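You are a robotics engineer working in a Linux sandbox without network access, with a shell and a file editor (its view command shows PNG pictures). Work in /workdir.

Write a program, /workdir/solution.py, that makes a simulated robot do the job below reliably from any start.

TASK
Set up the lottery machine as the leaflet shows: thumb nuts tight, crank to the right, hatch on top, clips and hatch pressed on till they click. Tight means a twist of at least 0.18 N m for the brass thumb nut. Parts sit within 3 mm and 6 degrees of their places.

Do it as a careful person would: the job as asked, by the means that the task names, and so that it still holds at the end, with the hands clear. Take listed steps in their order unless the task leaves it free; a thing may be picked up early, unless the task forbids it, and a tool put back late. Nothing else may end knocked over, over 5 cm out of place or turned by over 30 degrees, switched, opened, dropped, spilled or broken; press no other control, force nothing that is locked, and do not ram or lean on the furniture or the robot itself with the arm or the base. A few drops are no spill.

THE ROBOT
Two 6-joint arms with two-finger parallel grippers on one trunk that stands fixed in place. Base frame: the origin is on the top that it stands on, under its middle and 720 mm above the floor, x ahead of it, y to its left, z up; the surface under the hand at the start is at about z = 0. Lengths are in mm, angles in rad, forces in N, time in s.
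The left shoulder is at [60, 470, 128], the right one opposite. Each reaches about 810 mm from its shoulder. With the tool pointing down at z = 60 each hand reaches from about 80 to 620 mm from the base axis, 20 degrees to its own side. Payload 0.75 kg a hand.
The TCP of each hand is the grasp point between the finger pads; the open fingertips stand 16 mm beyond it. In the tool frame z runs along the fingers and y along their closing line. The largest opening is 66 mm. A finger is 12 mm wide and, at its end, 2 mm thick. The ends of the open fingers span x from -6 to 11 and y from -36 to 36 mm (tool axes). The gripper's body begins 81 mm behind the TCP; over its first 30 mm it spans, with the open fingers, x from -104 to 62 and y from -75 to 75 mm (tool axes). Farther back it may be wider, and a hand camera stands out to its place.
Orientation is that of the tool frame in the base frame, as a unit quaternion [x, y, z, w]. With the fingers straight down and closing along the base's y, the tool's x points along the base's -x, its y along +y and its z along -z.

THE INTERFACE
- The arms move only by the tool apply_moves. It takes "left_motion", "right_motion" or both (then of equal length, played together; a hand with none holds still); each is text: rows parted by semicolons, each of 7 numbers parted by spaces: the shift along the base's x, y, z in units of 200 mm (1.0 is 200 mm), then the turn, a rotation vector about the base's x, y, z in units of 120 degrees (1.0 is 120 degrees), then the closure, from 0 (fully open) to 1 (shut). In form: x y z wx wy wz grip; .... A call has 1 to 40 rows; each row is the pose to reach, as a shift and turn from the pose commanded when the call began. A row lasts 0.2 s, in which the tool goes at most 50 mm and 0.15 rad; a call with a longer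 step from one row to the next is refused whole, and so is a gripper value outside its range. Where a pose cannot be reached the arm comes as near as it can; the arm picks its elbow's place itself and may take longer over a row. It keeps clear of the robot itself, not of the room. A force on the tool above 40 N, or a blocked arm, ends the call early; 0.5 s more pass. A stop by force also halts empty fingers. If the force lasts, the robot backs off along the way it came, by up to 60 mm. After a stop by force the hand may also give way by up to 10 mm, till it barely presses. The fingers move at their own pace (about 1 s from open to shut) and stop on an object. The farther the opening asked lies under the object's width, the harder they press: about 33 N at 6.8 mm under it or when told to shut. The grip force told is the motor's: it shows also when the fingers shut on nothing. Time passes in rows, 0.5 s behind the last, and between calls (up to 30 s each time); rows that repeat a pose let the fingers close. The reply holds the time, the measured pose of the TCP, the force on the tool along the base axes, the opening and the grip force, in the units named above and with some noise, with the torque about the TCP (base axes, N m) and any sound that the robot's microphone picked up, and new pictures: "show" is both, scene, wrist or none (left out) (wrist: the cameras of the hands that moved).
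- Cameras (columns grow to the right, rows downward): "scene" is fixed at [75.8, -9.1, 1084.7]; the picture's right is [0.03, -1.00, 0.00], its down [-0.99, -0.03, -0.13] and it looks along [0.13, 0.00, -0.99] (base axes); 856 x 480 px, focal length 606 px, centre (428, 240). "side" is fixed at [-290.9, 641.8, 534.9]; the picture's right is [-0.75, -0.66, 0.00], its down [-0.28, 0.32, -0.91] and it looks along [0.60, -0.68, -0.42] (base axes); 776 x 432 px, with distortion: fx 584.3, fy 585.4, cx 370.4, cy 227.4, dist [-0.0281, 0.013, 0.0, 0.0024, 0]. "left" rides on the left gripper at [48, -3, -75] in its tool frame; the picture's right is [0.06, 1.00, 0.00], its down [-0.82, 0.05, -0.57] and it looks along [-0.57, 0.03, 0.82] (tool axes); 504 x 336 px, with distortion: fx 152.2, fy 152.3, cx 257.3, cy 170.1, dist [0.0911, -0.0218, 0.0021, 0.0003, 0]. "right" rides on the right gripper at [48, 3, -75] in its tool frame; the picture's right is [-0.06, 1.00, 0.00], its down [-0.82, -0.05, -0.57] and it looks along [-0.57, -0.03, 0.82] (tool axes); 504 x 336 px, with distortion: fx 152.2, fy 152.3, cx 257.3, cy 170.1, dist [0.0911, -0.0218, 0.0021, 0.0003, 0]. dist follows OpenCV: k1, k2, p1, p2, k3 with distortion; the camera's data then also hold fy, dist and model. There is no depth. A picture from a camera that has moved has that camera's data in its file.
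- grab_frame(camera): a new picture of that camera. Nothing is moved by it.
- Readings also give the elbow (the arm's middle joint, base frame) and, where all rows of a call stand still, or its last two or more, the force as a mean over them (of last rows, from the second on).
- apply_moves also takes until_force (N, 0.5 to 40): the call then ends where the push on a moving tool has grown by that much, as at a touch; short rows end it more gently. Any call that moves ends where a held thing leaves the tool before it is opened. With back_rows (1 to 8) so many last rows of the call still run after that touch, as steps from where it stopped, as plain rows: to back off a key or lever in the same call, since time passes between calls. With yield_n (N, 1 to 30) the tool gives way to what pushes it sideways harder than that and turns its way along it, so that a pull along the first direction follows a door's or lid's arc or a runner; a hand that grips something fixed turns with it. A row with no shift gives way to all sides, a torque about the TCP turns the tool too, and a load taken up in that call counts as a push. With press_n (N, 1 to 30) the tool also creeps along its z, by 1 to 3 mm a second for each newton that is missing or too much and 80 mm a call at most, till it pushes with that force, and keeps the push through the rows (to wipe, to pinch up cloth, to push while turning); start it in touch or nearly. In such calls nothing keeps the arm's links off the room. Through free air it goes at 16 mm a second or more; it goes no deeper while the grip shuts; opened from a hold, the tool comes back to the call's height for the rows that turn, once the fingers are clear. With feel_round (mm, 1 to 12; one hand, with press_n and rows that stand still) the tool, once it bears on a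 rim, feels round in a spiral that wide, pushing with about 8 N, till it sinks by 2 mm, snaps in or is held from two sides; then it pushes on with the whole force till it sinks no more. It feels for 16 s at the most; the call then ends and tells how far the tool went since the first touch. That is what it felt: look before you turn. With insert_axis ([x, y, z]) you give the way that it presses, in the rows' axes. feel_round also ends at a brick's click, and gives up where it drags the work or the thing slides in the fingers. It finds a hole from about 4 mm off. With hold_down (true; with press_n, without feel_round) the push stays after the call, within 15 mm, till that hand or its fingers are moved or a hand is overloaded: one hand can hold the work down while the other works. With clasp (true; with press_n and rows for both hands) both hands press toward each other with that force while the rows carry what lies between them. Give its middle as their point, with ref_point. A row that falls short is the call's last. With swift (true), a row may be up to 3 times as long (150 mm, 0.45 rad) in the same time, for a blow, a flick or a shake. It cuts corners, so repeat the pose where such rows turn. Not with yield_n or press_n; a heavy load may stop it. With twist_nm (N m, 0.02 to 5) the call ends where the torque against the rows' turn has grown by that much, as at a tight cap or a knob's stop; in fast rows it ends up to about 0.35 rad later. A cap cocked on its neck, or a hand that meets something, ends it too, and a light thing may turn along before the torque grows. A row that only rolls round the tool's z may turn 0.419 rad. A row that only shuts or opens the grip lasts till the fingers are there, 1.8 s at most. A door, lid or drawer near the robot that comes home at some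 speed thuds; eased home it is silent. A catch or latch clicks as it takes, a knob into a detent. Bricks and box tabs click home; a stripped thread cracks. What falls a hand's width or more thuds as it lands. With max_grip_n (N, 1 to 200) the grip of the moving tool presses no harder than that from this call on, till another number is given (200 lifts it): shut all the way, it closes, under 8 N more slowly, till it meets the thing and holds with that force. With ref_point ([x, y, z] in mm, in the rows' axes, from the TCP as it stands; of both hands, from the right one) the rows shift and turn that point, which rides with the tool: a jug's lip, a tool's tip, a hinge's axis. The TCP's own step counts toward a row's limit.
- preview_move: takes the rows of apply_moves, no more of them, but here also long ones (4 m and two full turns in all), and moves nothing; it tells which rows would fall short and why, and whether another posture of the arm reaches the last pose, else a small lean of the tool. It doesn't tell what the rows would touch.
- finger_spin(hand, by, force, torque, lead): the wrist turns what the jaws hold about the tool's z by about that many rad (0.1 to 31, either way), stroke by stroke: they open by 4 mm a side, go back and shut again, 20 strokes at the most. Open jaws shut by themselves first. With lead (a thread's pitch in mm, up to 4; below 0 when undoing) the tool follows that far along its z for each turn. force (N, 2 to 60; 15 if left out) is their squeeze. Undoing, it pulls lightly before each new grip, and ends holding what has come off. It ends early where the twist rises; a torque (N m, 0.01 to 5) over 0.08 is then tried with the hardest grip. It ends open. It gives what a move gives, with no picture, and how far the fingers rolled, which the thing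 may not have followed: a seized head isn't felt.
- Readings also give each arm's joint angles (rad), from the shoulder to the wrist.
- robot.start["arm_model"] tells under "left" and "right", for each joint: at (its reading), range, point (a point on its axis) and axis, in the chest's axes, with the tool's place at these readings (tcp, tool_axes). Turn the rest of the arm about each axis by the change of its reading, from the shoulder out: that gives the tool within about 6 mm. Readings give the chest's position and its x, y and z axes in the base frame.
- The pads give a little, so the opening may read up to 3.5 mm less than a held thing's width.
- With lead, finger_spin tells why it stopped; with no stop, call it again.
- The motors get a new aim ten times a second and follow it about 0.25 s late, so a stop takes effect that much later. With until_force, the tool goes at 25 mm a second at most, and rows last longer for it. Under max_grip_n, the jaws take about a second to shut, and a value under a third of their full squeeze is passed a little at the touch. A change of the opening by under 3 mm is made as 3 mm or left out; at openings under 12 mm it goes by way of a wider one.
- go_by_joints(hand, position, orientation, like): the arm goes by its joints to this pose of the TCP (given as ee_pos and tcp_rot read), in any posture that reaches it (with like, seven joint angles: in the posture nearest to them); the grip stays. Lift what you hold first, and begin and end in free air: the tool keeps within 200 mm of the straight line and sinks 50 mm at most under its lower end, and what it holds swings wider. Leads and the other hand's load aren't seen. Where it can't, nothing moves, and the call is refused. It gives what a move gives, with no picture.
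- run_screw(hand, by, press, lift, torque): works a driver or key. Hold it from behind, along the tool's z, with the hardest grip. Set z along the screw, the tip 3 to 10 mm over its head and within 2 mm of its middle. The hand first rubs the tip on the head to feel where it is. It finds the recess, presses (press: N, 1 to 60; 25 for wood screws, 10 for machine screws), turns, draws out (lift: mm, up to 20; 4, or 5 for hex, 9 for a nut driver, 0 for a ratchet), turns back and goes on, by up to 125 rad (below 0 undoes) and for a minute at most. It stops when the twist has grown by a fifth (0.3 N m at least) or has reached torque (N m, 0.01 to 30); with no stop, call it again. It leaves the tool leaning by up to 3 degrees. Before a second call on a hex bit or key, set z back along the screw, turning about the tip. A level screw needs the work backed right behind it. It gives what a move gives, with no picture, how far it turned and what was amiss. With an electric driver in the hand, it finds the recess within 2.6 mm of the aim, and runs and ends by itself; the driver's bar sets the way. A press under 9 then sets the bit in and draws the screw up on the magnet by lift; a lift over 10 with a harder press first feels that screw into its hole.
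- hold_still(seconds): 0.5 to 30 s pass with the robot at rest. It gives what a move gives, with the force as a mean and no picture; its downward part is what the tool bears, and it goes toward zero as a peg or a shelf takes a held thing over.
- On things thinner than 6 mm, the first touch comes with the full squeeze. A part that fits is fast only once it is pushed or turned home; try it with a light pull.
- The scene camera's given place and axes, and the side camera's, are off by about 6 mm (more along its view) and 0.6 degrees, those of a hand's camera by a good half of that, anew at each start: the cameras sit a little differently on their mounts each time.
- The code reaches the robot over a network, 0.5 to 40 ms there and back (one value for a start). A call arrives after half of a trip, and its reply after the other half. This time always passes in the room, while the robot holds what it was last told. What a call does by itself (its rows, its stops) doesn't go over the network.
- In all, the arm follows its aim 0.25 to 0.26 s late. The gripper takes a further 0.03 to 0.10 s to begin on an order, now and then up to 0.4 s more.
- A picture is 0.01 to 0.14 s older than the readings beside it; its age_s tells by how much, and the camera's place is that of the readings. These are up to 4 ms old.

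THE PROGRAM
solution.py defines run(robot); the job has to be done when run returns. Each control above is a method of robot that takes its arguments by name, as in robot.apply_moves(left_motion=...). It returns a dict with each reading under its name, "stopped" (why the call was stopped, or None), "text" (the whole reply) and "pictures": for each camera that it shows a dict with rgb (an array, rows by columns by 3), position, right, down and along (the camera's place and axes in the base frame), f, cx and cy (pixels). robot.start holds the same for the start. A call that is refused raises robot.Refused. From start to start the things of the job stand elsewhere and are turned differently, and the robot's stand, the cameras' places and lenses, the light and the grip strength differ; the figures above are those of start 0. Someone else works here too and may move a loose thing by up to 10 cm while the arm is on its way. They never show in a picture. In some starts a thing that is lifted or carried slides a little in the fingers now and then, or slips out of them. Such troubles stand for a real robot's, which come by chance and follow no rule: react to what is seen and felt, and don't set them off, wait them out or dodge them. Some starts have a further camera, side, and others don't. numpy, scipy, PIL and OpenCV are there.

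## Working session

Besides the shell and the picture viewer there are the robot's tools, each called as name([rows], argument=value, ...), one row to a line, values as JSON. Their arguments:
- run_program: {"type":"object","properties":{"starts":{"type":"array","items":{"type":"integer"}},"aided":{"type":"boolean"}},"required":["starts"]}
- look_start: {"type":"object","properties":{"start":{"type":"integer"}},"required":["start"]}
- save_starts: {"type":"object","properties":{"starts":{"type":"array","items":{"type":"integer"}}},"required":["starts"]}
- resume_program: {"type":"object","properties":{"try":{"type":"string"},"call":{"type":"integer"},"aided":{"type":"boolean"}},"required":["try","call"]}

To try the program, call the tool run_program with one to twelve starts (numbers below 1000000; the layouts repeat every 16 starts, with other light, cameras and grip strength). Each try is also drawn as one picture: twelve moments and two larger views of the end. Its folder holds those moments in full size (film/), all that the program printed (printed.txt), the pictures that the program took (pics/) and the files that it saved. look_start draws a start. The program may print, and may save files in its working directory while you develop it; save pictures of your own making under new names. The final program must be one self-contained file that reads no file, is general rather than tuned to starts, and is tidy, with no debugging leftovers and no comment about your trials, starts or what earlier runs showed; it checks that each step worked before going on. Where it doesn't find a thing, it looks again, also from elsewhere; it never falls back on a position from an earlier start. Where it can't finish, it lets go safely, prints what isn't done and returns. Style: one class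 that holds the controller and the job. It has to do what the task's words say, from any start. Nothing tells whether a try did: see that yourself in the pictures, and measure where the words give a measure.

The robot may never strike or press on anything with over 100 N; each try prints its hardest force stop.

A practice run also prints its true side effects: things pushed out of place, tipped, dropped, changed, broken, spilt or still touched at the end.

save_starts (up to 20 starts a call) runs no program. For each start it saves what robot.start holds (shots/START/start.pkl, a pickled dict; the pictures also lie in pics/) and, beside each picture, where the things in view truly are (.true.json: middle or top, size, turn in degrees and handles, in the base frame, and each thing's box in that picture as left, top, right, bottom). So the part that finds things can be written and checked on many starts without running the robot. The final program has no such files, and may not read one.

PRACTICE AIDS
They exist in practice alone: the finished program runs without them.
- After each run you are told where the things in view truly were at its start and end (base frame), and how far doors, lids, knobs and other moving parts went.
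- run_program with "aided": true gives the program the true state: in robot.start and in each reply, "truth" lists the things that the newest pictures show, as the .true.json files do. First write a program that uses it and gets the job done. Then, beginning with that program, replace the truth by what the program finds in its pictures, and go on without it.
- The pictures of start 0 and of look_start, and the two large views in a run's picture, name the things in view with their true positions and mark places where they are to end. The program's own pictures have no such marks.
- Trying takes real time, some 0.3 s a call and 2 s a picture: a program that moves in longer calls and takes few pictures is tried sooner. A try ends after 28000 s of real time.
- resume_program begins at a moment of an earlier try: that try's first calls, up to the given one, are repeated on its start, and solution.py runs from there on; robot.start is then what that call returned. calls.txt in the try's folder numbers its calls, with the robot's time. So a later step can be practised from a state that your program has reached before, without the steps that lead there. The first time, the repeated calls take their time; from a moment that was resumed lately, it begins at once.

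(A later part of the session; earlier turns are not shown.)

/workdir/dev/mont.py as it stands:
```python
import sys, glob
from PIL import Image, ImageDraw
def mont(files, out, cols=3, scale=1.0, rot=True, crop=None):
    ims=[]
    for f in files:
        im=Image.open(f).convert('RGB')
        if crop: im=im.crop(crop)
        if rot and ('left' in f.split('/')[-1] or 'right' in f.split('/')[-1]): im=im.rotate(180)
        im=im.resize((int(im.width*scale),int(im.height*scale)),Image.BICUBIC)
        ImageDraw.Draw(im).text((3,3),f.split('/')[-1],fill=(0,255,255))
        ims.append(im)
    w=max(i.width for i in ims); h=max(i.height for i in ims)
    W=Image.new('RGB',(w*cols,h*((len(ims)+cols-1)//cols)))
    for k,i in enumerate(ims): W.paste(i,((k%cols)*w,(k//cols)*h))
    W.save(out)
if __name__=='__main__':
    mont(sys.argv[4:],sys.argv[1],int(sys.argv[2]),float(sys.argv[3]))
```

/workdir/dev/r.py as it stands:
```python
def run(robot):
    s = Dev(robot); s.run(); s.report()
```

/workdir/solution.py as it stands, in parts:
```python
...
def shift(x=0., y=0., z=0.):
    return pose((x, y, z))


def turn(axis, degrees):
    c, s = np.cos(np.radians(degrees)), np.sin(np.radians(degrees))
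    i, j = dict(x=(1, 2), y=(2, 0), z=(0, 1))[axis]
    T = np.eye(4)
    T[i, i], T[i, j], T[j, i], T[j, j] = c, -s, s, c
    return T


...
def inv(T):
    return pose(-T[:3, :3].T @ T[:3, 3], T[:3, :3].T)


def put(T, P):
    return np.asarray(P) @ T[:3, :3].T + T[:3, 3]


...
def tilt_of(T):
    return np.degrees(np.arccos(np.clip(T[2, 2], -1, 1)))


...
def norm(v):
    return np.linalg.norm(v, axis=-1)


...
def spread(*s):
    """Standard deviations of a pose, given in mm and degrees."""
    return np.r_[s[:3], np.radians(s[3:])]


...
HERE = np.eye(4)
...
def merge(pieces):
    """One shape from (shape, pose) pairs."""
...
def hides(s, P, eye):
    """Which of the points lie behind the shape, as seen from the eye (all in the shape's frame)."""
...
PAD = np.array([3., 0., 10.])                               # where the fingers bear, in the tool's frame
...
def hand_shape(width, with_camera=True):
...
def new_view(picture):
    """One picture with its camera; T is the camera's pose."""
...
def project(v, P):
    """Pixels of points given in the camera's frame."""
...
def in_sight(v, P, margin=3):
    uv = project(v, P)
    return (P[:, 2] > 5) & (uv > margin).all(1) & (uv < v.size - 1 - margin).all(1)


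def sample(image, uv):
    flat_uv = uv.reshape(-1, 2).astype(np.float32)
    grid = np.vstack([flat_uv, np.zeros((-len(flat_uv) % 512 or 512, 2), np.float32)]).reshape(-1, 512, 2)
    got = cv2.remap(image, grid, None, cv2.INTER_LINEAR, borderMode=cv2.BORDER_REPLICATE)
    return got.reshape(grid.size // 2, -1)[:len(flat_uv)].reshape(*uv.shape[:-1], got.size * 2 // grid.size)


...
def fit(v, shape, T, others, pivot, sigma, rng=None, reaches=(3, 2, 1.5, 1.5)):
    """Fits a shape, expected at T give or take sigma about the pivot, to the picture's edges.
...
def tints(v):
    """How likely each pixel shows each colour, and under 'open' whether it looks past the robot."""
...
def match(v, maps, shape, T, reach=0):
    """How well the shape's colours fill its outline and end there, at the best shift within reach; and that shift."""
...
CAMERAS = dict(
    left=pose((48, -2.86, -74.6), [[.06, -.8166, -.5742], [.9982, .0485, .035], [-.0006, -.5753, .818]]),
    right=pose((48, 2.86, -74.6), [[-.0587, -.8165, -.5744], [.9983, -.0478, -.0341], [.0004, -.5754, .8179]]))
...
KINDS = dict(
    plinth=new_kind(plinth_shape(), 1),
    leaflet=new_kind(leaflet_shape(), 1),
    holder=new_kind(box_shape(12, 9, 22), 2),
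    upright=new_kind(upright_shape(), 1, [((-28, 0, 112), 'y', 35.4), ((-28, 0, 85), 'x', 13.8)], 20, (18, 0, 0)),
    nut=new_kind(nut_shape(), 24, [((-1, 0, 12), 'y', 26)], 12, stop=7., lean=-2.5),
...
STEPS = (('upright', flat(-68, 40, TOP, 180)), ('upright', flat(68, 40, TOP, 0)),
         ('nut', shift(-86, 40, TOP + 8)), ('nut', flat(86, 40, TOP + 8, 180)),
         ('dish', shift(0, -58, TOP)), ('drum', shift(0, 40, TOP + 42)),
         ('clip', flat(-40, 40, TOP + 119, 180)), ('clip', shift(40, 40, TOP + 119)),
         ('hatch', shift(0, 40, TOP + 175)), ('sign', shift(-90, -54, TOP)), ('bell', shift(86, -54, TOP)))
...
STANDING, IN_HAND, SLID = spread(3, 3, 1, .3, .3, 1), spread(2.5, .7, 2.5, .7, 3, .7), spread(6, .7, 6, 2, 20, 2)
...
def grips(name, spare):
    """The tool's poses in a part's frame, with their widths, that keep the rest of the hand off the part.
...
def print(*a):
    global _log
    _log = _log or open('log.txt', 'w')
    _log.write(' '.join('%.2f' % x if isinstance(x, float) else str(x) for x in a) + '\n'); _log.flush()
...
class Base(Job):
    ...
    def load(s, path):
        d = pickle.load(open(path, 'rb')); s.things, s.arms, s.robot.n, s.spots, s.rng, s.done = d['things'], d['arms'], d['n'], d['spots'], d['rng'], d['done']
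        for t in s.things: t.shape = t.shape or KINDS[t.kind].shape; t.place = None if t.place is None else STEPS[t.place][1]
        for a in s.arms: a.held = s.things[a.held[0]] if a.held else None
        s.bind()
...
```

```bash
cd /workdir; sed -n '28,265p' src/c_vision.py; cat dev/vw.py; grep -h -o "heard: [a-z ,]*" runs/*/log.txt | sort | uniq -c
```

```text
    return (P[:, 2] > 5) & (uv > margin).all(1) & (uv < v.size - 1 - margin).all(1)


def sample(image, uv):
    flat_uv = uv.reshape(-1, 2).astype(np.float32)
    grid = np.vstack([flat_uv, np.zeros((-len(flat_uv) % 512 or 512, 2), np.float32)]).reshape(-1, 512, 2)
    got = cv2.remap(image, grid, None, cv2.INTER_LINEAR, borderMode=cv2.BORDER_REPLICATE)
    return got.reshape(grid.size // 2, -1)[:len(flat_uv)].reshape(*uv.shape[:-1], got.size * 2 // grid.size)


def visible_edges(v, shape, T, others):
    """The edge samples of a shape at T that this view shows past the others (shape, pose), and their lines."""
    C = inv(v.T) @ T
    P, D, keep, sharp = edges_from(shape, inv(C)[:3, 3])
    keep &= in_sight(v, put(C, P))
    for s, B in [(shape, T)] + others:
        if keep.any():
            keep[keep] = ~hides(s, put(inv(B) @ T, sharp[keep]), put(inv(B), v.T[:3, 3]))
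    seen = put(C, P[keep])
    uv = project(v, seen)
    J = np.stack([(project(v, seen + .01 * e) - uv) / .01 for e in np.eye(3)], -1)
    along = np.einsum('nij,nj->ni', J, D[keep] @ C[:3, :3].T)
    normal = unit(np.c_[-along[:, 1], along[:, 0]])
    return SimpleNamespace(seen=seen, uv=uv, normal=normal, slope=np.einsum('ni,nij->nj', normal, J),
                           weight=np.minimum(1, norm(along) * 1.2))


def seek(v, uv, normal, reach):
    """How far along each normal the nearest clear edge of the picture lies, and how clear it is."""
    steps = np.arange(-reach - 1.5, reach + 1.51, .5)
    line = uv[:, None] + steps[None, :, None] * normal[:, None]
    along = np.c_[normal[:, 1], -normal[:, 0]][:, None]
    profile = sum(sample(v.tone, line + k * along) for k in (-1, 0, 1)) / 3
    g = norm(profile[:, 2:] - profile[:, :-2])
    mid, steps = g[:, 1:-1], steps[2:-2]
    clear = mid ** 2 / (mid ** 2 + 12. ** 2) * ((mid >= g[:, :-2]) & (mid > g[:, 2:]))
    i, n = (clear * np.exp(-.5 * (steps / (reach * .6)) ** 2)).argmax(1), np.arange(len(uv))
    a, b, c = g[n, i], g[n, i + 1], g[n, i + 2]
    return steps[i] + .5 * np.clip(.5 * (a - c) / np.minimum(a - 2 * b + c, -1e-6), -1, 1), clear[n, i]


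def edge_distances(v):
    """For faint and for strong edges, and for eight directions: each pixel's distance from the nearest edge."""
    if v.distances is None:
        gx, gy = (cv2.Sobel(v.tone, cv2.CV_32F, *d, scale=1 / 8) for d in ((1, 0), (0, 1)))
        xx, yy, xy = (gx * gx).sum(2), (gy * gy).sum(2), (gx * gy).sum(2)
        angle = .5 * np.arctan2(2 * xy, xx - yy)
        size = np.sqrt(.5 * (xx + yy + np.hypot(xx - yy, 2 * xy)))
        grid = np.dstack(np.meshgrid(*[np.arange(n, dtype=np.float32) for n in v.size]))
        step = np.dstack([np.cos(angle), np.sin(angle)])
        crest = np.all([size >= cv2.remap(size, grid + k * step, None, cv2.INTER_LINEAR) for k in (-1, 1)], 0)
        v.distances = np.array([[cv2.distanceTransform(
            np.uint8(~(crest & (size > least) & (np.abs(wrap(angle - k * np.pi / 8, np.pi)) < .33))), cv2.DIST_L2, 3)
            for k in range(8)] for least in (7, 18)]).clip(0, 50)
    return v.distances


def search(v, lines, pivot, sigma, rng, count=1500, rounds=6):
    """Random search for the change about the pivot that lays the edge samples on the picture's edges."""
    C = inv(v.T) @ pivot
    some = rng.permutation(len(lines.seen))[:200]
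    P, normal, weight = put(inv(C), lines.seen[some]), lines.normal[some], lines.weight[some]
    bins = np.round(np.arctan2(normal[:, 1], normal[:, 0]) * 8 / np.pi).astype(int) % 8
    x = rng.normal(size=(count, 6))
    x[0] = 0
    for k in range(rounds):
        change = x * sigma
        moved = P @ Rotation.from_rotvec(change[:, 3:]).as_matrix().transpose(0, 2, 1) + change[:, None, :3]
        at = np.clip(project(v, put(C, moved)).round(), 0, v.size - 1).astype(int)
        width = 4 * .3 ** (k / (rounds - 1))
        near = (1 / (1 + (edge_distances(v)[:, bins, at[..., 1], at[..., 0]] / width) ** 2)).mean(0)
        best = x[np.argsort(.004 * (x ** 2).sum(1) - near @ weight / weight.sum())[:max(6, 40 >> k)]]
        x = best[rng.integers(len(best), size=count // 2)] + rng.normal(size=(count // 2, 6)) * .4 * .65 ** k
        x[:len(best)] = best
    return best[0] * sigma


def slopes(v, lines, pivot):
    """How each edge sample moves across its line as the body shifts along and turns about the pivot's axes."""
    C = inv(v.T) @ pivot
    g = lines.slope @ C[:3, :3]
    return np.c_[g, np.cross(put(inv(C), lines.seen), g)]


def fit(v, shape, T, others, pivot, sigma, rng=None, reaches=(3, 2, 1.5, 1.5)):
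    """Fits a shape, expected at T give or take sigma about the pivot, to the picture's edges.

    With rng, a coarse search goes first. The score is the share of the edges that were met."""
    x, relative = np.zeros(6), inv(pivot) @ T
    if rng is not None:
        lines = visible_edges(v, shape, T, others)
        if len(lines.seen) > 8:
            x = search(v, lines, pivot, sigma, rng)
    for reach in reaches:
        lines = visible_edges(v, shape, pivot @ screw(x) @ relative, others)
        J, (r, clear) = slopes(v, lines, pivot @ pose(x[:3])), seek(v, lines.uv, lines.normal, reach)
        step = np.zeros(6)
        for scale in np.array([.9, .6, .45, .4, .4]) * reach:
            W = clear * lines.weight / (1 + ((r - J @ step) / scale) ** 2) ** 2 / max(1, reach / 2) ** 2
            H = J.T @ (J * W[:, None])
            step = np.linalg.solve(H + np.diag(sigma ** -2.), J.T @ (W * r) - x / sigma ** 2)
        x = x + step
    met = (clear * lines.weight * np.exp(-.5 * ((r - J @ step) / .6) ** 2)).sum()
    count = lines.weight.sum()
    return SimpleNamespace(T=pivot @ screw(x) @ relative, change=x, H=H, count=count, score=met / (count + 5))


# ---------------------------------------------------------------- finding things by colour and outline
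# Middle and spread of each colour against the table's: redder, yellower and brighter (logarithms).
COLOURS = dict(table=((0, 0, -.03), (.025, .07, .14)), white=((0, -.2, -.02), (.04, .06, .14)),
               beech=((.06, .22, -.14), (.035, .1, .2)), walnut=((.15, -.05, -.54), (.04, .09, .16)),
               red=((.85, .08, -.28), (.3, .16, .2)), green=((-.85, .13, -.8), (.25, .1, .25)),
               brass=((-.16, .8, -.35), (.08, .24, .28)), black=((.02, -.15, -1.15), (.06, .17, .28)))
STILL_THERE, FOUND, SURE = .2, .3, .42                      # edge score times colour match that a thing needs


def on_level(v, uv, z):
    """Where the rays through these pixels come down to a height."""
    lens = np.array([[v.f[0], 0, v.c[0]], [0, v.f[1], v.c[1]], [0, 0, 1]])
    q = cv2.undistortPoints(np.array(uv, float).reshape(-1, 1, 2), lens, v.dist).reshape(-1, 2)
    rays = np.c_[q, np.ones(len(q))] @ v.T[:3, :3].T
    return v.T[:3, 3] + rays * max(v.T[2, 3] - z, 1) / np.maximum(-rays[:, 2:], .05)


def level_grid(v, z):
    """Every third pixel, and the places at a height that these show."""
    u, w = np.meshgrid(*[np.arange(1, n, 3) for n in v.size])
    return u, w, on_level(v, np.dstack([u, w]), z)


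def past(v, things, z):
    """An image of the pixels that look down to a height past all of these (shape, pose) pairs."""
    (u, _, P), eye = level_grid(v, z), v.T[:3, 3]
    rays, free = unit(P - eye), np.ones(len(P), bool)
    for shape, T in things:
        near = free & (norm(np.cross(rays, put(T, shape.middle) - eye)) < shape.radius)
        if near.any():
            free[near] = ~hides(shape, put(inv(T), P[near]), put(inv(T), eye))
    return cv2.resize(np.float32(free.reshape(u.shape)), v.size, interpolation=cv2.INTER_NEAREST)


def tints(v):
    """How likely each pixel shows each colour, and under 'open' whether it looks past the robot."""
    if v.tints is None:
        (u, w, P), free = level_grid(v, 0), past(v, v.robot + v.load, 0)
        on_table = (free[w, u].ravel() > 0) & (np.abs(P[:, :2] - (250, 0)) < (230, 560)).all(1)
        table = v.tone[w, u].reshape(-1, 3)[on_table]
        table = table if len(table) > 50 else v.tone.reshape(-1, 3)
        table = table[np.argsort(table.sum(1))][int(.55 * len(table)):int(.85 * len(table))].mean(0) + 10
        r, g, b = np.log((v.tone + 10) / table).transpose(2, 0, 1)
        x = np.dstack([r - g - .4 * (g - b), g - b, np.log((v.tone.max(2) + 10) / table.max())])
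        odds = {name: (1 + (((x - middle) / sigma) ** 2).sum(2) / 8) ** -5.5 / np.prod(sigma)
                for name, (middle, sigma) in COLOURS.items()}
        total = sum(odds.values()) + odds['table'] + 1e-4
        if v.from_afar:                                     # what is dark and joins the robot is the robot
            patches = cv2.connectedComponents(np.uint8(odds['black'] > .5 * total))[1]
            free[np.isin(patches, patches[(free == 0) & (patches > 0)])] = 0
        v.tints = dict({name: np.float32(odds[name] / total * free) for name in odds}, open=free)
    return v.tints


def paint(v, shape, T):
    """The shape as the view would show it: the corner of a window in the picture, and the solid seen at each pixel."""
    C = inv(v.T) @ T
    outlines = [project(v, put(C, solid)).clip(-150, v.size + 150) for solid in shape.solids]
    corner = np.vstack(outlines).min(0).astype(int) - 8
    image = np.full((np.vstack(outlines).max(0).astype(int) + 9 - corner)[::-1], -1, np.int16)
    for k in np.argsort([-norm(put(C, solid.mean(0))) - 1e3 * (colour == 'walnut')
                         for solid, colour in zip(shape.solids, shape.colours)]):
        cv2.fillConvexPoly(image, cv2.convexHull(np.int32((outlines[k] - corner) * 16)), int(k), shift=4)
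    return corner, image


def window(image, corner, size):
    """A cut from the image, with zeros beyond its borders."""
    return cv2.warpAffine(image, np.c_[np.eye(2), -np.asarray(corner)], [int(n) for n in size], flags=cv2.INTER_NEAREST)


def unexplained(v, known):
    """The tints without what the known (shape, pose) pairs cover; things may lie on the plinth's slab."""
    slab = [pair for pair in known if pair[0].colours[0] == 'walnut']
    free = past(v, slab, TOP + 3) * past(v, [pair for pair in known if pair[0].colours[0] != 'walnut'], 0)
    free = cv2.erode(free, np.ones((3, 3)))
    return {name: tint * free for name, tint in tints(v).items()}


def match(v, maps, shape, T, reach=0):
    """How well the shape's colours fill its outline and end there, at the best shift within reach; and that shift."""
    corner, image = paint(v, shape, T)
    colours, body = np.array(shape.colours + [None])[image], np.uint8(image >= 0)
    rim = cv2.dilate(body, np.ones((11, 11))) > cv2.dilate(body, np.ones((3, 3)))
    parts = {name: colours == name for name in set(shape.colours) - {None}}

    def total(name, mask):
        cut = window(maps[name], corner - reach, np.array(mask.shape[::-1]) + 2 * reach)
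        return cv2.matchTemplate(cut, np.float32(mask), cv2.TM_CCORR)

    def share(hits, mask):
        return hits / np.maximum(total('open', mask), .35 * mask.sum() + 1)

    weights = {name: np.sqrt(mask.sum()) for name, mask in parts.items()}
    filled = sum(share(total(name, mask), mask) * weights[name] for name, mask in parts.items())
    score = filled / (sum(weights.values()) + 1e-6) - share(total(shape.colours[0], rim), rim)
    return score.max(), np.array(np.unravel_index(score.argmax(), score.shape)[::-1]) - reach


def blobs(v, maps, shape, near, within, count):
    """The pixels at which patches of the shape's main colour and size show."""
    main = shape.solids[0] if shape.colours[0] in ('white', 'walnut') else shape.corners
    size = np.sort(np.ptp(main, axis=0))[1:].mean() / 2
    x, y = np.meshgrid(np.arange(-80, 660, size / 5), np.arange(-660, 660, size / 5))
    P = put(inv(v.T), np.dstack([x, y, np.full(x.shape, main[:, 2].mean())]).reshape(-1, 3))
    uv = project(v, P).clip(-9, 9999)
    tint = (sample(cv2.blur(maps[shape.colours[0]], (3, 3)), uv)[:, 0] * in_sight(v, P)).reshape(x.shape)
    blob = cv2.GaussianBlur(tint, (0, 0), 2.5) - .7 * cv2.GaussianBlur(tint, (0, 0), 7)
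    peak = (blob == cv2.dilate(blob, np.ones((7, 7)))) & (blob > .07) & (np.hypot(x - near[0], y - near[1]) < within)
    peak &= x < 520 + size
    return uv[peak.ravel()][np.argsort(-blob[peak])[:count]]


def lowest(shape, T):
    return (shape.corners @ T[2, :3]).min() + T[2, 3]


def guesses(v, maps, kind, rests, pixels):
    """Poses of a part that rests so at one of these pixels, with how well their colours match; the best first."""
    shape, found = kind.shape, []
    for rest in rests:
        middle = put(rest, shape.centroid)
        for uv in pixels:
            at = on_level(v, uv, middle[2] + 6)[0]
            reach = int(min(60, .5 * shape.radius * v.f[0] / norm(at - v.T[:3, 3]))) + 2
            for yaw in range(0, 360 // len(kind.alike) if tilt_of(rest) < 1 else 360, 15):
                T = turn('z', yaw) @ pose(-middle) @ rest
                score, slip = match(v, maps, shape, pose(at) @ T, reach)
                found.append((score, pose(on_level(v, uv + slip, at[2])[0]) @ T))
    return sorted(found, key=lambda guess: -guess[0])

"""vw.py run out cols scale crop(x0,y0,x1,y1|-) overlay(0/1) calls... : wrist looks, upside down"""
import sys; sys.path[:0]=['/workdir','/workdir/dev']
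from solution import *
from builtins import print
run,out,cols,scale,crop,ov=sys.argv[1:7]; cols=int(cols); scale=float(scale)
box=None if crop=='-' else tuple(map(int,crop.split(',')))
ims=[]
for c in sys.argv[7:]:
    r=run
    if ':' in c: r,c=c.split(':')
    d=pickle.load(open(f'/workdir/runs/{r}/v_{int(c):04d}.pkl','rb')); v=new_view(d['picture']); v.T=d['T']
    hand=[(hand_shape(round(d['width']),False),d['tool'])]
    shapes=[]
    if ov=='1':
        if d['held']: shapes.append((KINDS[d['held'][0]].shape,d['tool']@d['held'][1]))
        P=[T for k,T in d['things'] if k=='plinth'][0]
        if not any(k=='upright' for k,T in d['things']): shapes.append((merge([(KINDS['plinth'].shape,HERE)]+[(KINDS['upright'].shape,rel) for _,rel in STEPS[:2]]),P))
        shapes+=[(KINDS[k].shape,T) for k,T in d['things'] if k=='drum']
    ims.append(overlay(v,shapes,hand,scale,box,label=f'{r[-2:]}:{c}'))
w,h=ims[0].size; M=Image.new('RGB',(w*cols,h*-(-len(ims)//cols)))
for k,im in enumerate(ims): M.paste(im,(k%cols*w,k//cols*h))
M.save(out)
      1 heard: pop, pop, thud
     96 heard: snap
      8 heard: thud
```

```bash
cd /workdir; sed -n '1,60p' src/b_shapes.py; sed -n '80,86p' src/b_shapes.py; for d in runs/0{3[6-9],4[0-8]}_*; do n=$(ls $d/v_*.pkl 2>/dev/null | wc -l); [ $n -gt 0 ] && echo -n "$d:$n "; done; cat runs/047_start123/pics/264_right.json
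```

```text
# ---------------------------------------------------------------- the kit's parts (z up from the foot, mm)
TOP = 22.                                                   # the plinth's upper face


def box_shape(w, d, h, r=0.):
    s = new_shape(8)
    add_prism(s, rect(-w, w, -d, d), 0, h, r)
    return finish(s)


def plinth_shape():
    s = new_shape(5, 'walnut')
    add_prism(s, rect(-120, 120, -95, 95), 1.4, TOP, 2)
    s.step, s.colour = 2.5, None
    for x in (-86, 86):
        add_cone(s, 2.6, TOP, 2.6, TOP + 20, T=shift(x, 40), ends=(0, 1))
        for y in (12, 68):
            add_cone(s, 3.2, TOP, 1.9, TOP + 7, T=shift(x, y), ends=(0, 1))
    s.colour = 'brass'
    add_walls(s, 11.4, 8.4, 2.8, TOP, TOP + 24, T=shift(-90, -54))
    s.step = 4
    add_walls(s, 47.7, 30.8, 3.5, TOP, TOP + 6.7, T=shift(0, -58))
    for radius, out in ((24.7, -1), (28.1, 1)):
        add_circle(s, radius, TOP + 7, (out, 0), (0, 1), T=shift(86, -54))
    return finish(s)


def upright_shape():
    s = new_shape(3, 'beech')
    half = [(38, 0), (38, 7.8), (17.7, 100), (17.7, 125), (6.2, 125), (6.2, 107)]
    add_prism(s, half + [(-y, z) for y, z in half[::-1]], -35, -21.2, T=ON_EDGE, solid=False)
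    s.edges = [e for e in s.edges if e[0] < -21.3 or e[2] > 7.8]
    for piece in (half[:3] + [(-y, z) for y, z in half[:3]], rect(-17.7, 17.7, 95, 107),
                  rect(6.2, 17.7, 100, 125), rect(-17.7, -6.2, 100, 125)):
        add_solid(s, piece, -35, -21.2, ON_EDGE)
    n = len(s.edges)
    add_prism(s, rect(-21.2, 35, -40, 40), 0, 7.8)
    s.edges[n:] = [e for e in s.edges[n:] if e[0] > -21.1]
    add_edge(s, (-21.2, -40, 7.8), (-21.2, 40, 7.8), (0, 0, 1), (1, 0, 0))
    for y in (-28, 0, 28):
        add_circle(s, 3.3, 7.8, (0, 1), (0, 1), T=shift(18, y))
    return finish(s)


def drum_shape():
    s = new_shape(4, 'red')
    axis = shift(z=70) @ ON_EDGE
    add_prism(s, ngon(70 / np.cos(np.pi / 8), 8, np.pi / 8), -26, 26, .8, axis)
    s.step, s.colour = 2.5, None
    add_circle(s, 16, 140, (0, 1), (0, 1))
    add_cone(s, 4.9, -52, 4.9, 64, T=axis)
    add_cone(s, 11, -31, 11, 31, T=axis)
    add_prism(s, rect(-6, 6, -47.5, 6), 60.8, 64, T=axis)
    add_cone(s, 6.9, 64, 6.9, 93.5, 1, shift(z=-41.6) @ axis)
    return finish(s)


def dish_shape():
def nut_shape():
    s = new_shape(2, 'brass')
    add_cone(s, 13.2, 6.2, 13.2, 17)
    add_cone(s, 7, 0, 7, 6.2, ends=(1, 0))
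    add_circle(s, 2.9, 17, (0, 1), (0, 1))
    return finish(s)

runs/036_start80:100 runs/036_start83:106 runs/036_start84:108 runs/036_start86:110 runs/036_start87:98 runs/036_start89:97 runs/036_start90:100 runs/036_start91:106 runs/036_start92:95 runs/036_start93:102 runs/036_start94:119 runs/036_start95:135 runs/037_start80:36 runs/038_start80:72 runs/039_start80:4 runs/040_start100:107 runs/040_start101:125 runs/040_start102:120 runs/040_start103:100 runs/040_start104:56 runs/040_start105:143 runs/040_start106:108 runs/040_start110:293 runs/040_start96:92 runs/040_start97:101 runs/040_start98:110 runs/040_start99:124 runs/041_start110:100 runs/042_start80:90 runs/043_start107:108 runs/043_start108:99 runs/044_start108:72 runs/046_start108:20 runs/048_start127:78 {"position": [305.5, -155.9, 143.1], "right": [0.9921, -0.1223, -0.026], "down": [-0.0825, -0.7966, 0.5989], "along": [-0.0939, -0.592, -0.8005], "f": 152.2, "cx": 257.3, "cy": 170.1, "fy": 152.3, "dist": [0.0911, -0.0218, 0.0021, 0.0003, 0], "model": "radial", "age_s": 0.029}
```

```bash
cd /workdir; ./mk dev/x4.py dev/r.py; cat > dev/u1.py <<'E'
"""way-up evidence in hand: u1.py kind"""
import sys, glob, json; sys.path[:0]=['/workdir','/workdir/dev']
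from solution import *
from builtins import print
kind=sys.argv[1]; shape=KINDS[kind].shape; rng=np.random.default_rng(0)
def ev(f): return (f.score-.3)*f.count
def test(v,T,others,pad):
    out=[]
    for A in (HERE, shift(z=shape.high[2]+3)@turn('x',180)):
        fs=[fit(v,shape,T@A,others,pad,spread(3,1,3,1,5,1),r) for r in (None,rng,rng)]
        f=max(fs,key=ev); f.cover=match(v,tints(v),shape,f.T)[0]; out.append(f)
    return out
def show(tag,o): print(tag,'same %.2f/%d twin %.2f/%d  diff %.1f  cover %.2f %.2f'%(o[0].score,o[0].count,o[1].score,o[1].count,ev(o[1])-ev(o[0]),o[0].cover,o[1].cover),flush=True)
bad=dict(nut=[(123,n) for n in (270,274,276)],clip=[(127,n) for n in (577,580,585,600,618,651,658,727,740,744)])[kind]
for st,n in bad:
    f=f'/workdir/runs/047_start{st}/pics/{n}_right.png'
    pic=json.load(open(f[:-3]+'json')); pic['rgb']=np.array(Image.open(f).convert('RGB')); v=new_view(pic)
    tool=v.T@inv(CAMERAS['right']); w=dict(nut=25,clip=44)[kind]; v.robot=others=[(hand_shape(w,False),tool)]; pad=tool@shift(*PAD)
    G=[g for g,_ in grips(kind,False) if g[2,2]<-.3] if kind=='clip' else [g for g,_ in grips(kind,False) if g[2,2]<-.99]
    best=max((fit(v,shape,tool@inv(g),others,pad,IN_HAND*1.2,rng) for g in G),key=lambda f:f.score)
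    show(f'BAD {st} {n} tilt {tilt_of(inv(tool)@best.T):.0f}',test(v,best.T,others,pad))
D=[]
for r in sorted(glob.glob('/workdir/runs/04[0138]_*')+glob.glob('/workdir/runs/036_*')):
    prev=None
    for f in sorted(glob.glob(r+'/v_*.pkl')):
        d=pickle.load(open(f,'rb')); k=d['held'] and d['held'][0]
        if k==kind and prev!=kind:
            v=new_view(d['picture']); v.T=d['T']; v.robot=others=[(hand_shape(round(d['width']),False),d['tool'])]
            o=test(v,d['tool']@d['held'][1],others,d['tool']@shift(*PAD)); D.append(ev(o[1])-ev(o[0]))
            if D[-1]>-3: show(f[14:],o)
        prev=k
print(len(D),np.percentile(D,[0,10,50,90,100]).round(1))
E
cd tmp; (timeout 550 python3 ../dev/u1.py nut > a.txt 2>&1 & timeout 550 python3 ../dev/u1.py clip > b.txt 2>&1; wait); cat a.txt b.txt
```

```text
BAD 123 270 tilt 177 same 0.48/67 twin 0.57/85  diff 10.9  cover 0.46 0.46
BAD 123 274 tilt 177 same 0.50/67 twin 0.57/85  diff 9.1  cover 0.66 0.66
BAD 123 276 tilt 177 same 0.49/67 twin 0.56/85  diff 10.0  cover 0.70 0.71
040_start105/v_0178.pkl same 0.58/74 twin 0.61/58  diff -2.6  cover 0.86 0.86
56 [-28.7 -11.4  -9.3  -7.9  -2.6]
BAD 127 577 tilt 109 same 0.66/108 twin 0.29/162  diff -39.8  cover 0.85 0.77
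BAD 127 580 tilt 112 same 0.52/110 twin 0.29/168  diff -26.0  cover 0.76 0.68
BAD 127 585 tilt 112 same 0.48/109 twin 0.28/170  diff -23.1  cover 0.63 0.61
BAD 127 600 tilt 112 same 0.47/109 twin 0.25/170  diff -26.2  cover 0.69 0.64
BAD 127 618 tilt 112 same 0.48/110 twin 0.29/169  diff -22.3  cover 0.71 0.66
BAD 127 651 tilt 107 same 0.74/110 twin 0.39/170  diff -33.4  cover 0.85 0.73
BAD 127 658 tilt 108 same 0.59/110 twin 0.19/163  diff -49.3  cover 0.80 0.22
BAD 127 727 tilt 160 same 0.65/58 twin 0.32/130  diff -17.3  cover 0.79 0.78
BAD 127 740 tilt 103 same 0.75/117 twin 0.39/176  diff -36.3  cover 0.83 0.68
BAD 127 744 tilt 160 same 0.68/58 twin 0.35/130  diff -15.4  cover 0.79 0.76
040_start97/v_0493.pkl same 0.56/98 twin 0.54/174  diff 16.1  cover 0.83 0.84
040_start97/v_0530.pkl same 0.63/98 twin 0.56/175  diff 13.5  cover 0.84 0.85
040_start97/v_0644.pkl same 0.65/90 twin 0.52/169  diff 5.2  cover 0.84 0.86
040_start97/v_0760.pkl same 0.67/92 twin 0.57/174  diff 11.8  cover 0.84 0.84
040_start97/v_0887.pkl same 0.63/97 twin 0.53/174  diff 7.4  cover 0.83 0.84
54 [-43.5 -40.4 -34.1 -14.3  16.1]
```

```bash
cd /workdir; python3 - <<'E'
import sys; sys.path.insert(0,'dev')
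from mont import mont
P='runs/047_start127/pics/'
mont([P+f'{n}_right.png' for n in (559,577,585,605,636,722,744,763,769,799,820,830)],'tmp/m.png',4,2.0,crop=(165,70,345,250))
E
```

```text
(no output)
```

View /workdir/tmp/m.png

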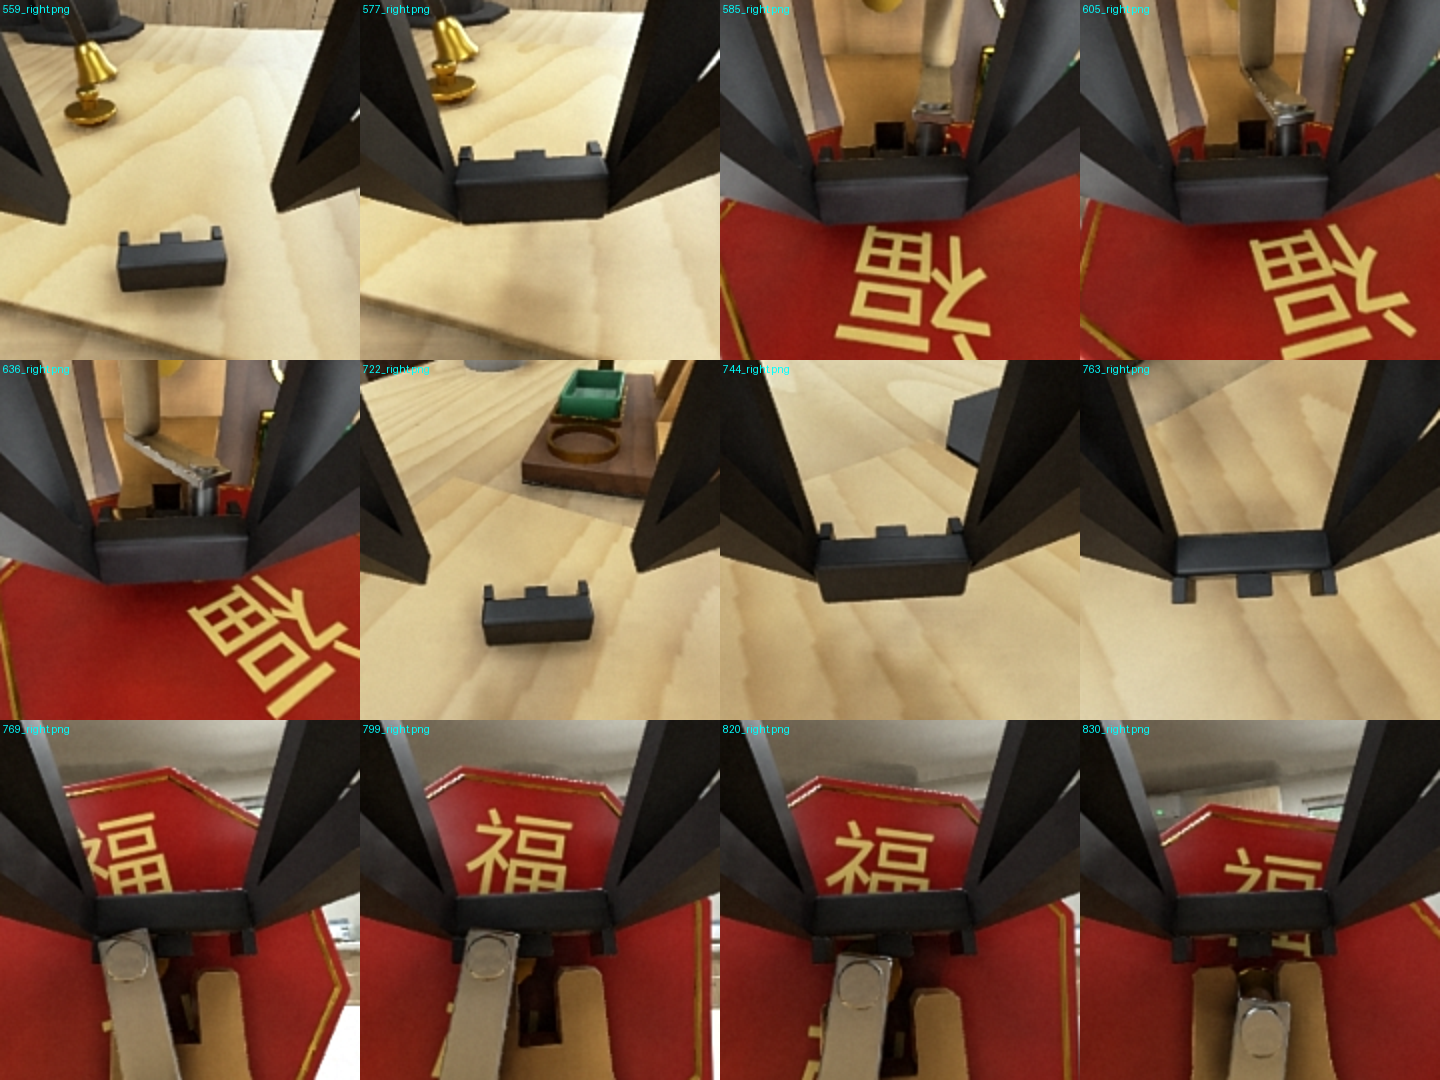

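```bash
cd /workdir; f=$(grep -l 'pop' runs/*/log.txt); echo $f; grep -v '   see\|   spot' $f | grep -B8 -A6 'pop' | cut -c1-220; cat > dev/u2.py <<'E'
"""clip presence seen from above the drum"""
import sys, glob, json; sys.path[:0]=['/workdir','/workdir/dev']
from solution import *
from builtins import print
shape=KINDS['clip'].shape; rng=np.random.default_rng(0)
machine=merge([(KINDS['plinth'].shape,HERE)]+[(KINDS['upright'].shape,rel) for _,rel in STEPS[:2]])
R={True:[],False:[]}
for r in sorted(glob.glob('/workdir/runs/04[0138]_*')):
    for f in sorted(glob.glob(r+'/v_*.pkl')):
        d=pickle.load(open(f,'rb'))
        if d['held'] or d['width']<60: continue
        P=[T for k,T in d['things'] if k=='plinth'][0]; D=[T for k,T in d['things'] if k=='drum'][0]
        if P is None or D is None or norm(put(inv(P),put(D,(0,0,70)))-(0,40,134))>5: continue
        t=put(inv(P),d['tool'][:3,3])
        if norm(t[:2]-(0,40))>40 or t[2]>270: continue
        v=new_view(d['picture']); v.T=d['T']; v.robot=[(hand_shape(66,False),d['tool'])]
        for _,rel in STEPS[6:8]:
            T=P@rel; there=any(k=='clip' and C is not None and norm((C-T)[:3,3])<8 for k,C in d['things'])
            g=fit(v,shape,T,v.robot+[(machine,P),(KINDS['drum'].shape,D)],T,spread(1.5,1.5,1,1,1,1))
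            pts=put(T,[(x,y,19) for x in (-5,0,5) for y in np.linspace(-17,17,7)]); vis=in_sight(v,put(inv(v.T),pts))
            for s,B in v.robot+[(KINDS['drum'].shape,D)]: vis&=~hides(s,put(inv(B),pts),put(inv(B),v.T[:3,3]))
            black=sample(tints(v)['black'],project(v,put(inv(v.T),pts)))[:,0]
            R[there].append((g.score,g.count,vis.mean(),black[vis].mean() if vis.any() else -1,f[14:]))
for k in R:
    A=np.array([r[:4] for r in R[k]]); print(k,len(A)); print(np.percentile(A,[0,5,25,50,75,95,100],axis=0).round(2))
print(sorted(R[True])[:8]); print(sorted(R[False])[-5:])
E
cd tmp; timeout 500 python3 ../dev/u2.py
```

```text
runs/030_start48/log.txt
   drum tilt -1.8 [('ry drum', [329.0, -83.0, 134.0], -95.0, 2)]
  after 28 [-0.3  0.6 -0.1 -1.8  0.3 -0.2] ([329.0, -83.0, 134.0], -95.0, 2) ([291.0, -60.0, 23.0], -95.0)
   drum tilt -1.9 [('ry drum', [329.0, -83.0, 134.0], -95.0, 2)]
  after 60 [ 0.1  0.6 -0.6 -1.9  0.4 -0. ] ([329.0, -83.0, 134.0], -95.0, 2) ([291.0, -60.0, 23.0], -95.0)
VARIANT 3 0 -1
   drum tilt -2.2 [('ry drum', [329.0, -83.0, 134.0], -95.0, 2)]
  held at [ 1.2 -0.5 -2.8 -3.1  0.5  1. ]
  held at [ 1.9 -0.8 -2.1 -2.2 -1.   0.4]
   call 783 ['heard: pop, pop, thud']
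  held at [ 2.  -0.8  3.6 -0.6 -4.7  0.7]
   drum tilt -0.6 [('ry drum', [330.0, -84.0, 134.0], -95.0, 15)]
True 506
[[ 0.34 25.    0.33  0.3 ]
 [ 0.41 35.25  0.67  0.38]
 [ 0.52 40.    0.67  0.59]
 [ 0.57 52.14  0.67  0.81]
 [ 0.63 57.58  0.71  0.99]
 [ 0.73 61.23  1.    1.  ]
 [ 0.81 68.79  1.    1.  ]]
False 82
[[ 0.07 32.    0.38  0.  ]
 [ 0.1  35.    0.67  0.  ]
 [ 0.12 37.    0.67  0.01]
 [ 0.18 46.    0.67  0.03]
 [ 0.22 57.52  0.88  0.05]
 [ 0.38 63.78  1.    0.09]
 [ 0.5  68.59  1.    0.12]]
[(np.float64(0.3417544705956742), np.float64(57.94620920818862), np.float64(0.6666666666666666), np.float32(0.83515567), '040_start110/v_1095.pkl'), (np.float64(0.3466169404609647), np.float64(53.58307082475711), np.float64(0.6666666666666666), np.float32(0.90051585), '040_start110/v_1469.pkl'), (np.float64(0.35007190276833694), np.float64(58.050627658217664), np.float64(0.7142857142857143), np.float32(0.72539264), '040_start110/v_1482.pkl'), (np.float64(0.35359680388356873), np.float64(57.96697564104305), np.float64(0.7142857142857143), np.float32(0.85333365), '040_start110/v_1032.pkl'), (np.float64(0.3578811874658737), np.float64(57.09352801425093), np.float64(0.6666666666666666), np.float32(0.86408836), '040_start110/v_1063.pkl'), (np.float64(0.36569164844309765), np.float64(54.071379785781346), np.float64(0.6666666666666666), np.float32(0.5910759), '040_start110/v_1541.pkl'), (np.float64(0.37080318404509155), np.float64(53.98439829052254), np.float64(0.6666666666666666), np.float32(0.8796043), '040_start110/v_1079.pkl'), (np.float64(0.3712392524258942), np.float64(52.61777961158792), np.float64(0.6666666666666666), np.float32(0.57877696), '040_start110/v_1453.pkl')]
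[(np.float64(0.37986805170469795), np.float64(37.0), np.float64(0.6666666666666666), np.float32(0.003667817), '040_start110/v_0566.pkl'), (np.float64(0.39007260770876856), np.float64(38.0), np.float64(0.9047619047619048), np.float32(0.010717331), '040_start110/v_0538.pkl'), (np.float64(0.42498222163938115), np.float64(38.0), np.float64(1.0), np.float32(0.0029033492), '040_start110/v_0491.pkl'), (np.float64(0.4470887699618414), np.float64(36.0), np.float64(0.7619047619047619), np.float32(0.012208886), '048_start127/v_0459.pkl'), (np.float64(0.5021349158402633), np.float64(38.0), np.float64(0.9047619047619048), np.float32(0.018783279), '048_start127/v_0459.pkl')]
```

```bash
cd /workdir; python3 dev/mont.py tmp/m.png 9 .34 $(ls runs/047_start158/pics/*.png | awk -F/ '{n=substr($NF,1,3)+0; if (n>=50 && $NF !~ /scene/) print}'); awk '{d=$2-p; p=$2; printf "%s:%.1f%s ", $1, d, ($4=="apply_moves"?"":substr($4,1,1))}' runs/047_start158/calls.txt | cut -c1-6500; grep -n grab_frame runs/047_start123/calls.txt | sed -n 5,12p
```

```text
1:5.0 2:6.1 3:0.0g 4:22.8 5:0.7 6:4.6 7:0.7 8:3.3 9:0.8 10:4.1 11:0.7 12:3.6 13:0.7 14:4.1 15:0.8 16:4.9 17:0.7 18:11.4 19:2.7 20:0.0g 21:10.1 22:0.7 23:3.6 24:0.7 25:4.3 26:0.7 27:4.0 28:0.7 29:4.5 30:0.8 31:2.9 32:0.7 33:4.2 34:0.7 35:10.3 36:0.0g 37:3.5g 38:8.1 39:0.8 40:7.2 41:1.9 42:1.1 43:1.8 44:0.7 45:4.7 46:0.7 47:1.2 48:0.7 49:1.8 50:1.5 51:1.5 52:1.3 53:0.9 54:2.1 55:0.7 56:0.1g 57:12.3 58:4.3 59:0.7 60:11.3 61:0.7 62:0.9 63:6.2 64:0.7 65:0.0g 66:12.4g 67:19.6 68:0.8 69:10.5 70:1.9 71:1.1 72:0.9 73:1.5 74:1.7 75:1.7 76:0.8 77:9.2 78:1.3 79:0.7 80:1.6 81:1.1 82:0.7 83:2.2 84:1.5 85:1.5 86:1.4 87:0.9 88:2.1 89:0.7 90:0.1g 91:3.6p 92:7.2 93:0.7 94:2.6 95:0.7 96:2.0 97:1.9 98:1.1 99:1.7 100:0.8 101:8.7 102:1.1 103:0.7 104:1.2 105:1.1 106:0.7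 107:1.8 108:1.5 109:0.9 110:0.7 111:0.7 112:1.2 113:2.7 114:2.9 115:2.9 116:2.9 117:3.0 118:2.9 119:2.7 120:1.2 121:0.7 122:1.2 123:2.7 124:3.3 125:2.9 126:2.9 127:3.0 128:2.9 129:2.9 130:0.9 131:0.7 132:1.3 133:1.1 134:2.7 135:2.9 136:2.9 137:2.9 138:2.9 139:3.1 140:3.0 141:0.9 142:0.7 143:1.2 144:1.2 145:2.7 146:2.9 147:2.9 148:2.9 149:2.9 150:2.9 151:3.0 152:0.9 153:0.7 154:1.1 155:2.7 156:3.4 157:2.9 158:2.9 159:2.7 160:3.1 161:2.9 162:1.0 163:0.7 164:1.1 165:1.2 166:2.7 167:2.9 168:2.9 169:2.9 170:2.9 171:2.9 172:2.9 173:1.0 174:0.7 175:1.1 176:2.7 177:2.9 178:3.0 179:2.9 180:2.9 181:2.9 182:0.9 183:0.7 184:3.4 185:1.1 186:1.2 187:0.9 188:0.9 189:0.9 190:0.9 191:0.9 192:1.1 193:2.3 194:0.7 195:2.3 196:0.0g 197:5.0p 198:0.1p 199:5.5 200:0.7 201:1.6 202:1.9 203:1.5 204:1.7 205:0.8 206:7.6 207:1.3 208:0.7 209:1.3 210:1.6 211:1.1 212:1.3 213:1.1 214:1.3 215:1.2 216:0.9 217:2.2 218:3.5 219:0.7 220:3.2 221:0.7 222:1.8 223:1.9 224:1.2 225:0.9 226:1.7 227:0.7 228:8.6 229:0.7 230:1.3 231:1.1 232:1.1 233:1.1 234:0.7 235:1.2 236:1.1 237:1.1 238:1.1 239:0.7 240:1.2 241:1.7 242:1.5 243:1.0 244:0.7 245:0.7 246:1.3 247:1.1 248:2.9 249:1.1 250:2.9 251:1.1 252:2.9 253:1.3 254:3.0 255:1.1 256:2.9 257:1.1 258:2.9 259:1.1 260:3.1 261:1.1 262:0.7 263:0.7 264:1.2 265:1.1 266:1.1 267:2.7 268:3.0 269:2.9 270:2.9 271:2.9 272:2.7 273:3.1 274:0.9 275:0.8 276:1.5 277:2.7 278:2.9 279:2.9 280:2.9 281:2.9 282:3.0 283:2.9 284:0.9 285:0.7 286:1.2 287:2.7 288:2.9 289:2.9 290:2.9 291:2.9 292:2.9 293:2.9 294:1.0 295:0.7 296:1.3 297:2.7 298:2.9 299:3.0 300:2.9 301:2.9 302:2.9 303:2.9 304:1.1 305:0.7 306:1.2 307:1.1 308:2.7 309:2.9 310:2.9 311:3.0 312:2.9 313:2.9 314:2.9 315:0.9 316:0.7 317:1.2 318:2.7 319:3.1 320:2.9 321:2.9 322:2.9 323:3.3 324:3.5 325:0.9 326:0.7 327:1.3 328:1.3 329:2.7 330:0.9 331:0.7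 332:3.4 333:0.9 334:0.9 335:1.1 336:2.5 337:0.7 338:2.1 339:0.0g 340:3.2p 341:7.0 342:0.7 343:1.8 344:1.9 345:1.4 346:1.7 347:0.7 348:8.7 349:0.7 350:1.7 351:1.2 352:1.1 353:1.2 354:0.7 355:1.2 356:1.1 357:1.7 358:1.5 359:0.9 360:2.1 361:0.7 362:0.1g 363:11.0 364:5.5 365:2.2 366:0.7 367:1.5 368:1.9 369:1.4 370:1.7 371:0.8 372:7.1 373:7.3 374:0.7 375:1.2 376:1.1 377:0.7 378:1.8 379:1.5 380:1.5 381:0.7 382:1.2 383:2.2 384:1.1 385:0.9 386:2.1 387:0.7 388:9.7 389:6.4 390:4.5h 391:0.7 392:3.8 393:0.7 394:1.4 395:1.9 396:1.5 397:0.7 398:2.9 399:2.2 400:1.1 401:0.9 402:2.1 403:4.2 404:4.5h 405:0.7 406:0.1g 407:2.1p 408:0.0p 409:5.5 410:0.7 411:2.0 412:1.9 413:1.4 414:1.7 415:0.7 416:8.1 417:6.3 418:0.7 419:1.7 420:1.2 421:0.7 422:2.0 423:1.3 424:0.9 425:0.9 426:1.0 427:0.9 428:0.9 429:0.9 430:0.9 431:1.0 432:0.9 433:1.5 434:0.7 435:2.1 436:1.1 437:1.5 438:1.1 439:0.9 440:0.9 441:0.9 442:1.0 443:0.9 444:0.9 445:0.9 446:1.0 447:0.9 448:1.7 449:0.7 450:2.1 451:1.1 452:1.1 453:1.6 454:1.3 455:0.9 456:0.9 457:0.9 458:0.9 459:0.9 460:0.9 461:1.0 462:0.9 463:0.9 464:1.7 465:0.7 466:1.7 467:1.1 468:1.1 469:1.2 470:0.7 471:1.7 472:1.5 473:1.3 474:0.9 475:0.9 476:0.9 477:1.0 478:0.9 479:2.1 480:0.0g 481:7.8 482:0.7 483:2.0 484:1.9 485:1.4 486:1.7 487:0.7 488:9.0 489:1.3 490:0.7 491:2.1 492:1.1 493:1.1 494:1.2 495:0.7 496:1.8 497:1.7 498:1.3 499:1.0 500:0.9 501:0.9 502:0.9 503:0.9 504:2.1 505:12.7 506:0.7 507:4.5h 508:0.7 509:3.7 510:0.7 511:1.3 512:2.0 513:1.4 514:0.7 515:3.8 516:2.1 517:1.1 518:0.9 519:2.3 520:5.3 521:4.5h 522:0.7 523:0.1g 524:1.7p 525:6.2 526:5.5 527:0.7 528:4.5 529:0.7 530:2.6 531:0.7 532:4.2 533:0.7 534:1.4 535:5.7 536:0.9 537:0.7 538:0.8 539:0.0g 540:1.3g 541:1.8p 542:5.3 543:0.7 544:1.8 545:1.9 546:1.1 547:2.0 548:0.7 549:8.9 550:1.9 551:0.7 552:1.7 553:1.1 554:1.1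 555:1.1 556:0.7 557:1.5 558:1.1 559:1.1 560:1.1 561:1.7 562:1.4 563:1.5 564:0.9 565:0.9 566:0.9 567:1.1 568:0.9 569:2.1 570:10.3 571:7.8 572:4.5h 573:0.7 574:6.0 575:0.7 576:1.4 577:1.7 578:1.4 579:0.7 580:6.0 581:2.1 582:1.1 583:1.0 584:2.1 585:5.7 586:4.5h 587:0.7 588:0.0g 589:9.7 590:2.6 591:0.7 592:5.4 593:1.9 594:0.9 595:1.7 596:0.7 597:8.1 598:0.7 599:1.8 600:1.1 601:1.2 602:0.7 603:1.9 604:1.3 605:1.3 606:1.5 607:0.9 608:2.2 609:0.7 610:0.4g 611:2.7p 612:6.1 613:5.0 614:0.7 615:1.5 616:1.9 617:1.1 618:1.1 619:1.8 620:0.7 621:7.6 622:0.7 623:1.4 624:1.1 625:1.1 626:1.1 627:0.7 628:1.4 629:1.1 630:1.5 631:1.3 632:0.9 633:2.2 634:0.7 635:11.2 636:8.3 637:4.5h 638:0.7 639:8.7 640:0.9 
60:60 170.1 s grab_frame
84:84 213.9 s grab_frame
206:206 467.6 s grab_frame
225:225 508.9 s grab_frame
226:226 512.8 s grab_frame
250:250 566.5 s grab_frame
261:261 591.0 s grab_frame
274:274 618.0 s grab_frame
```

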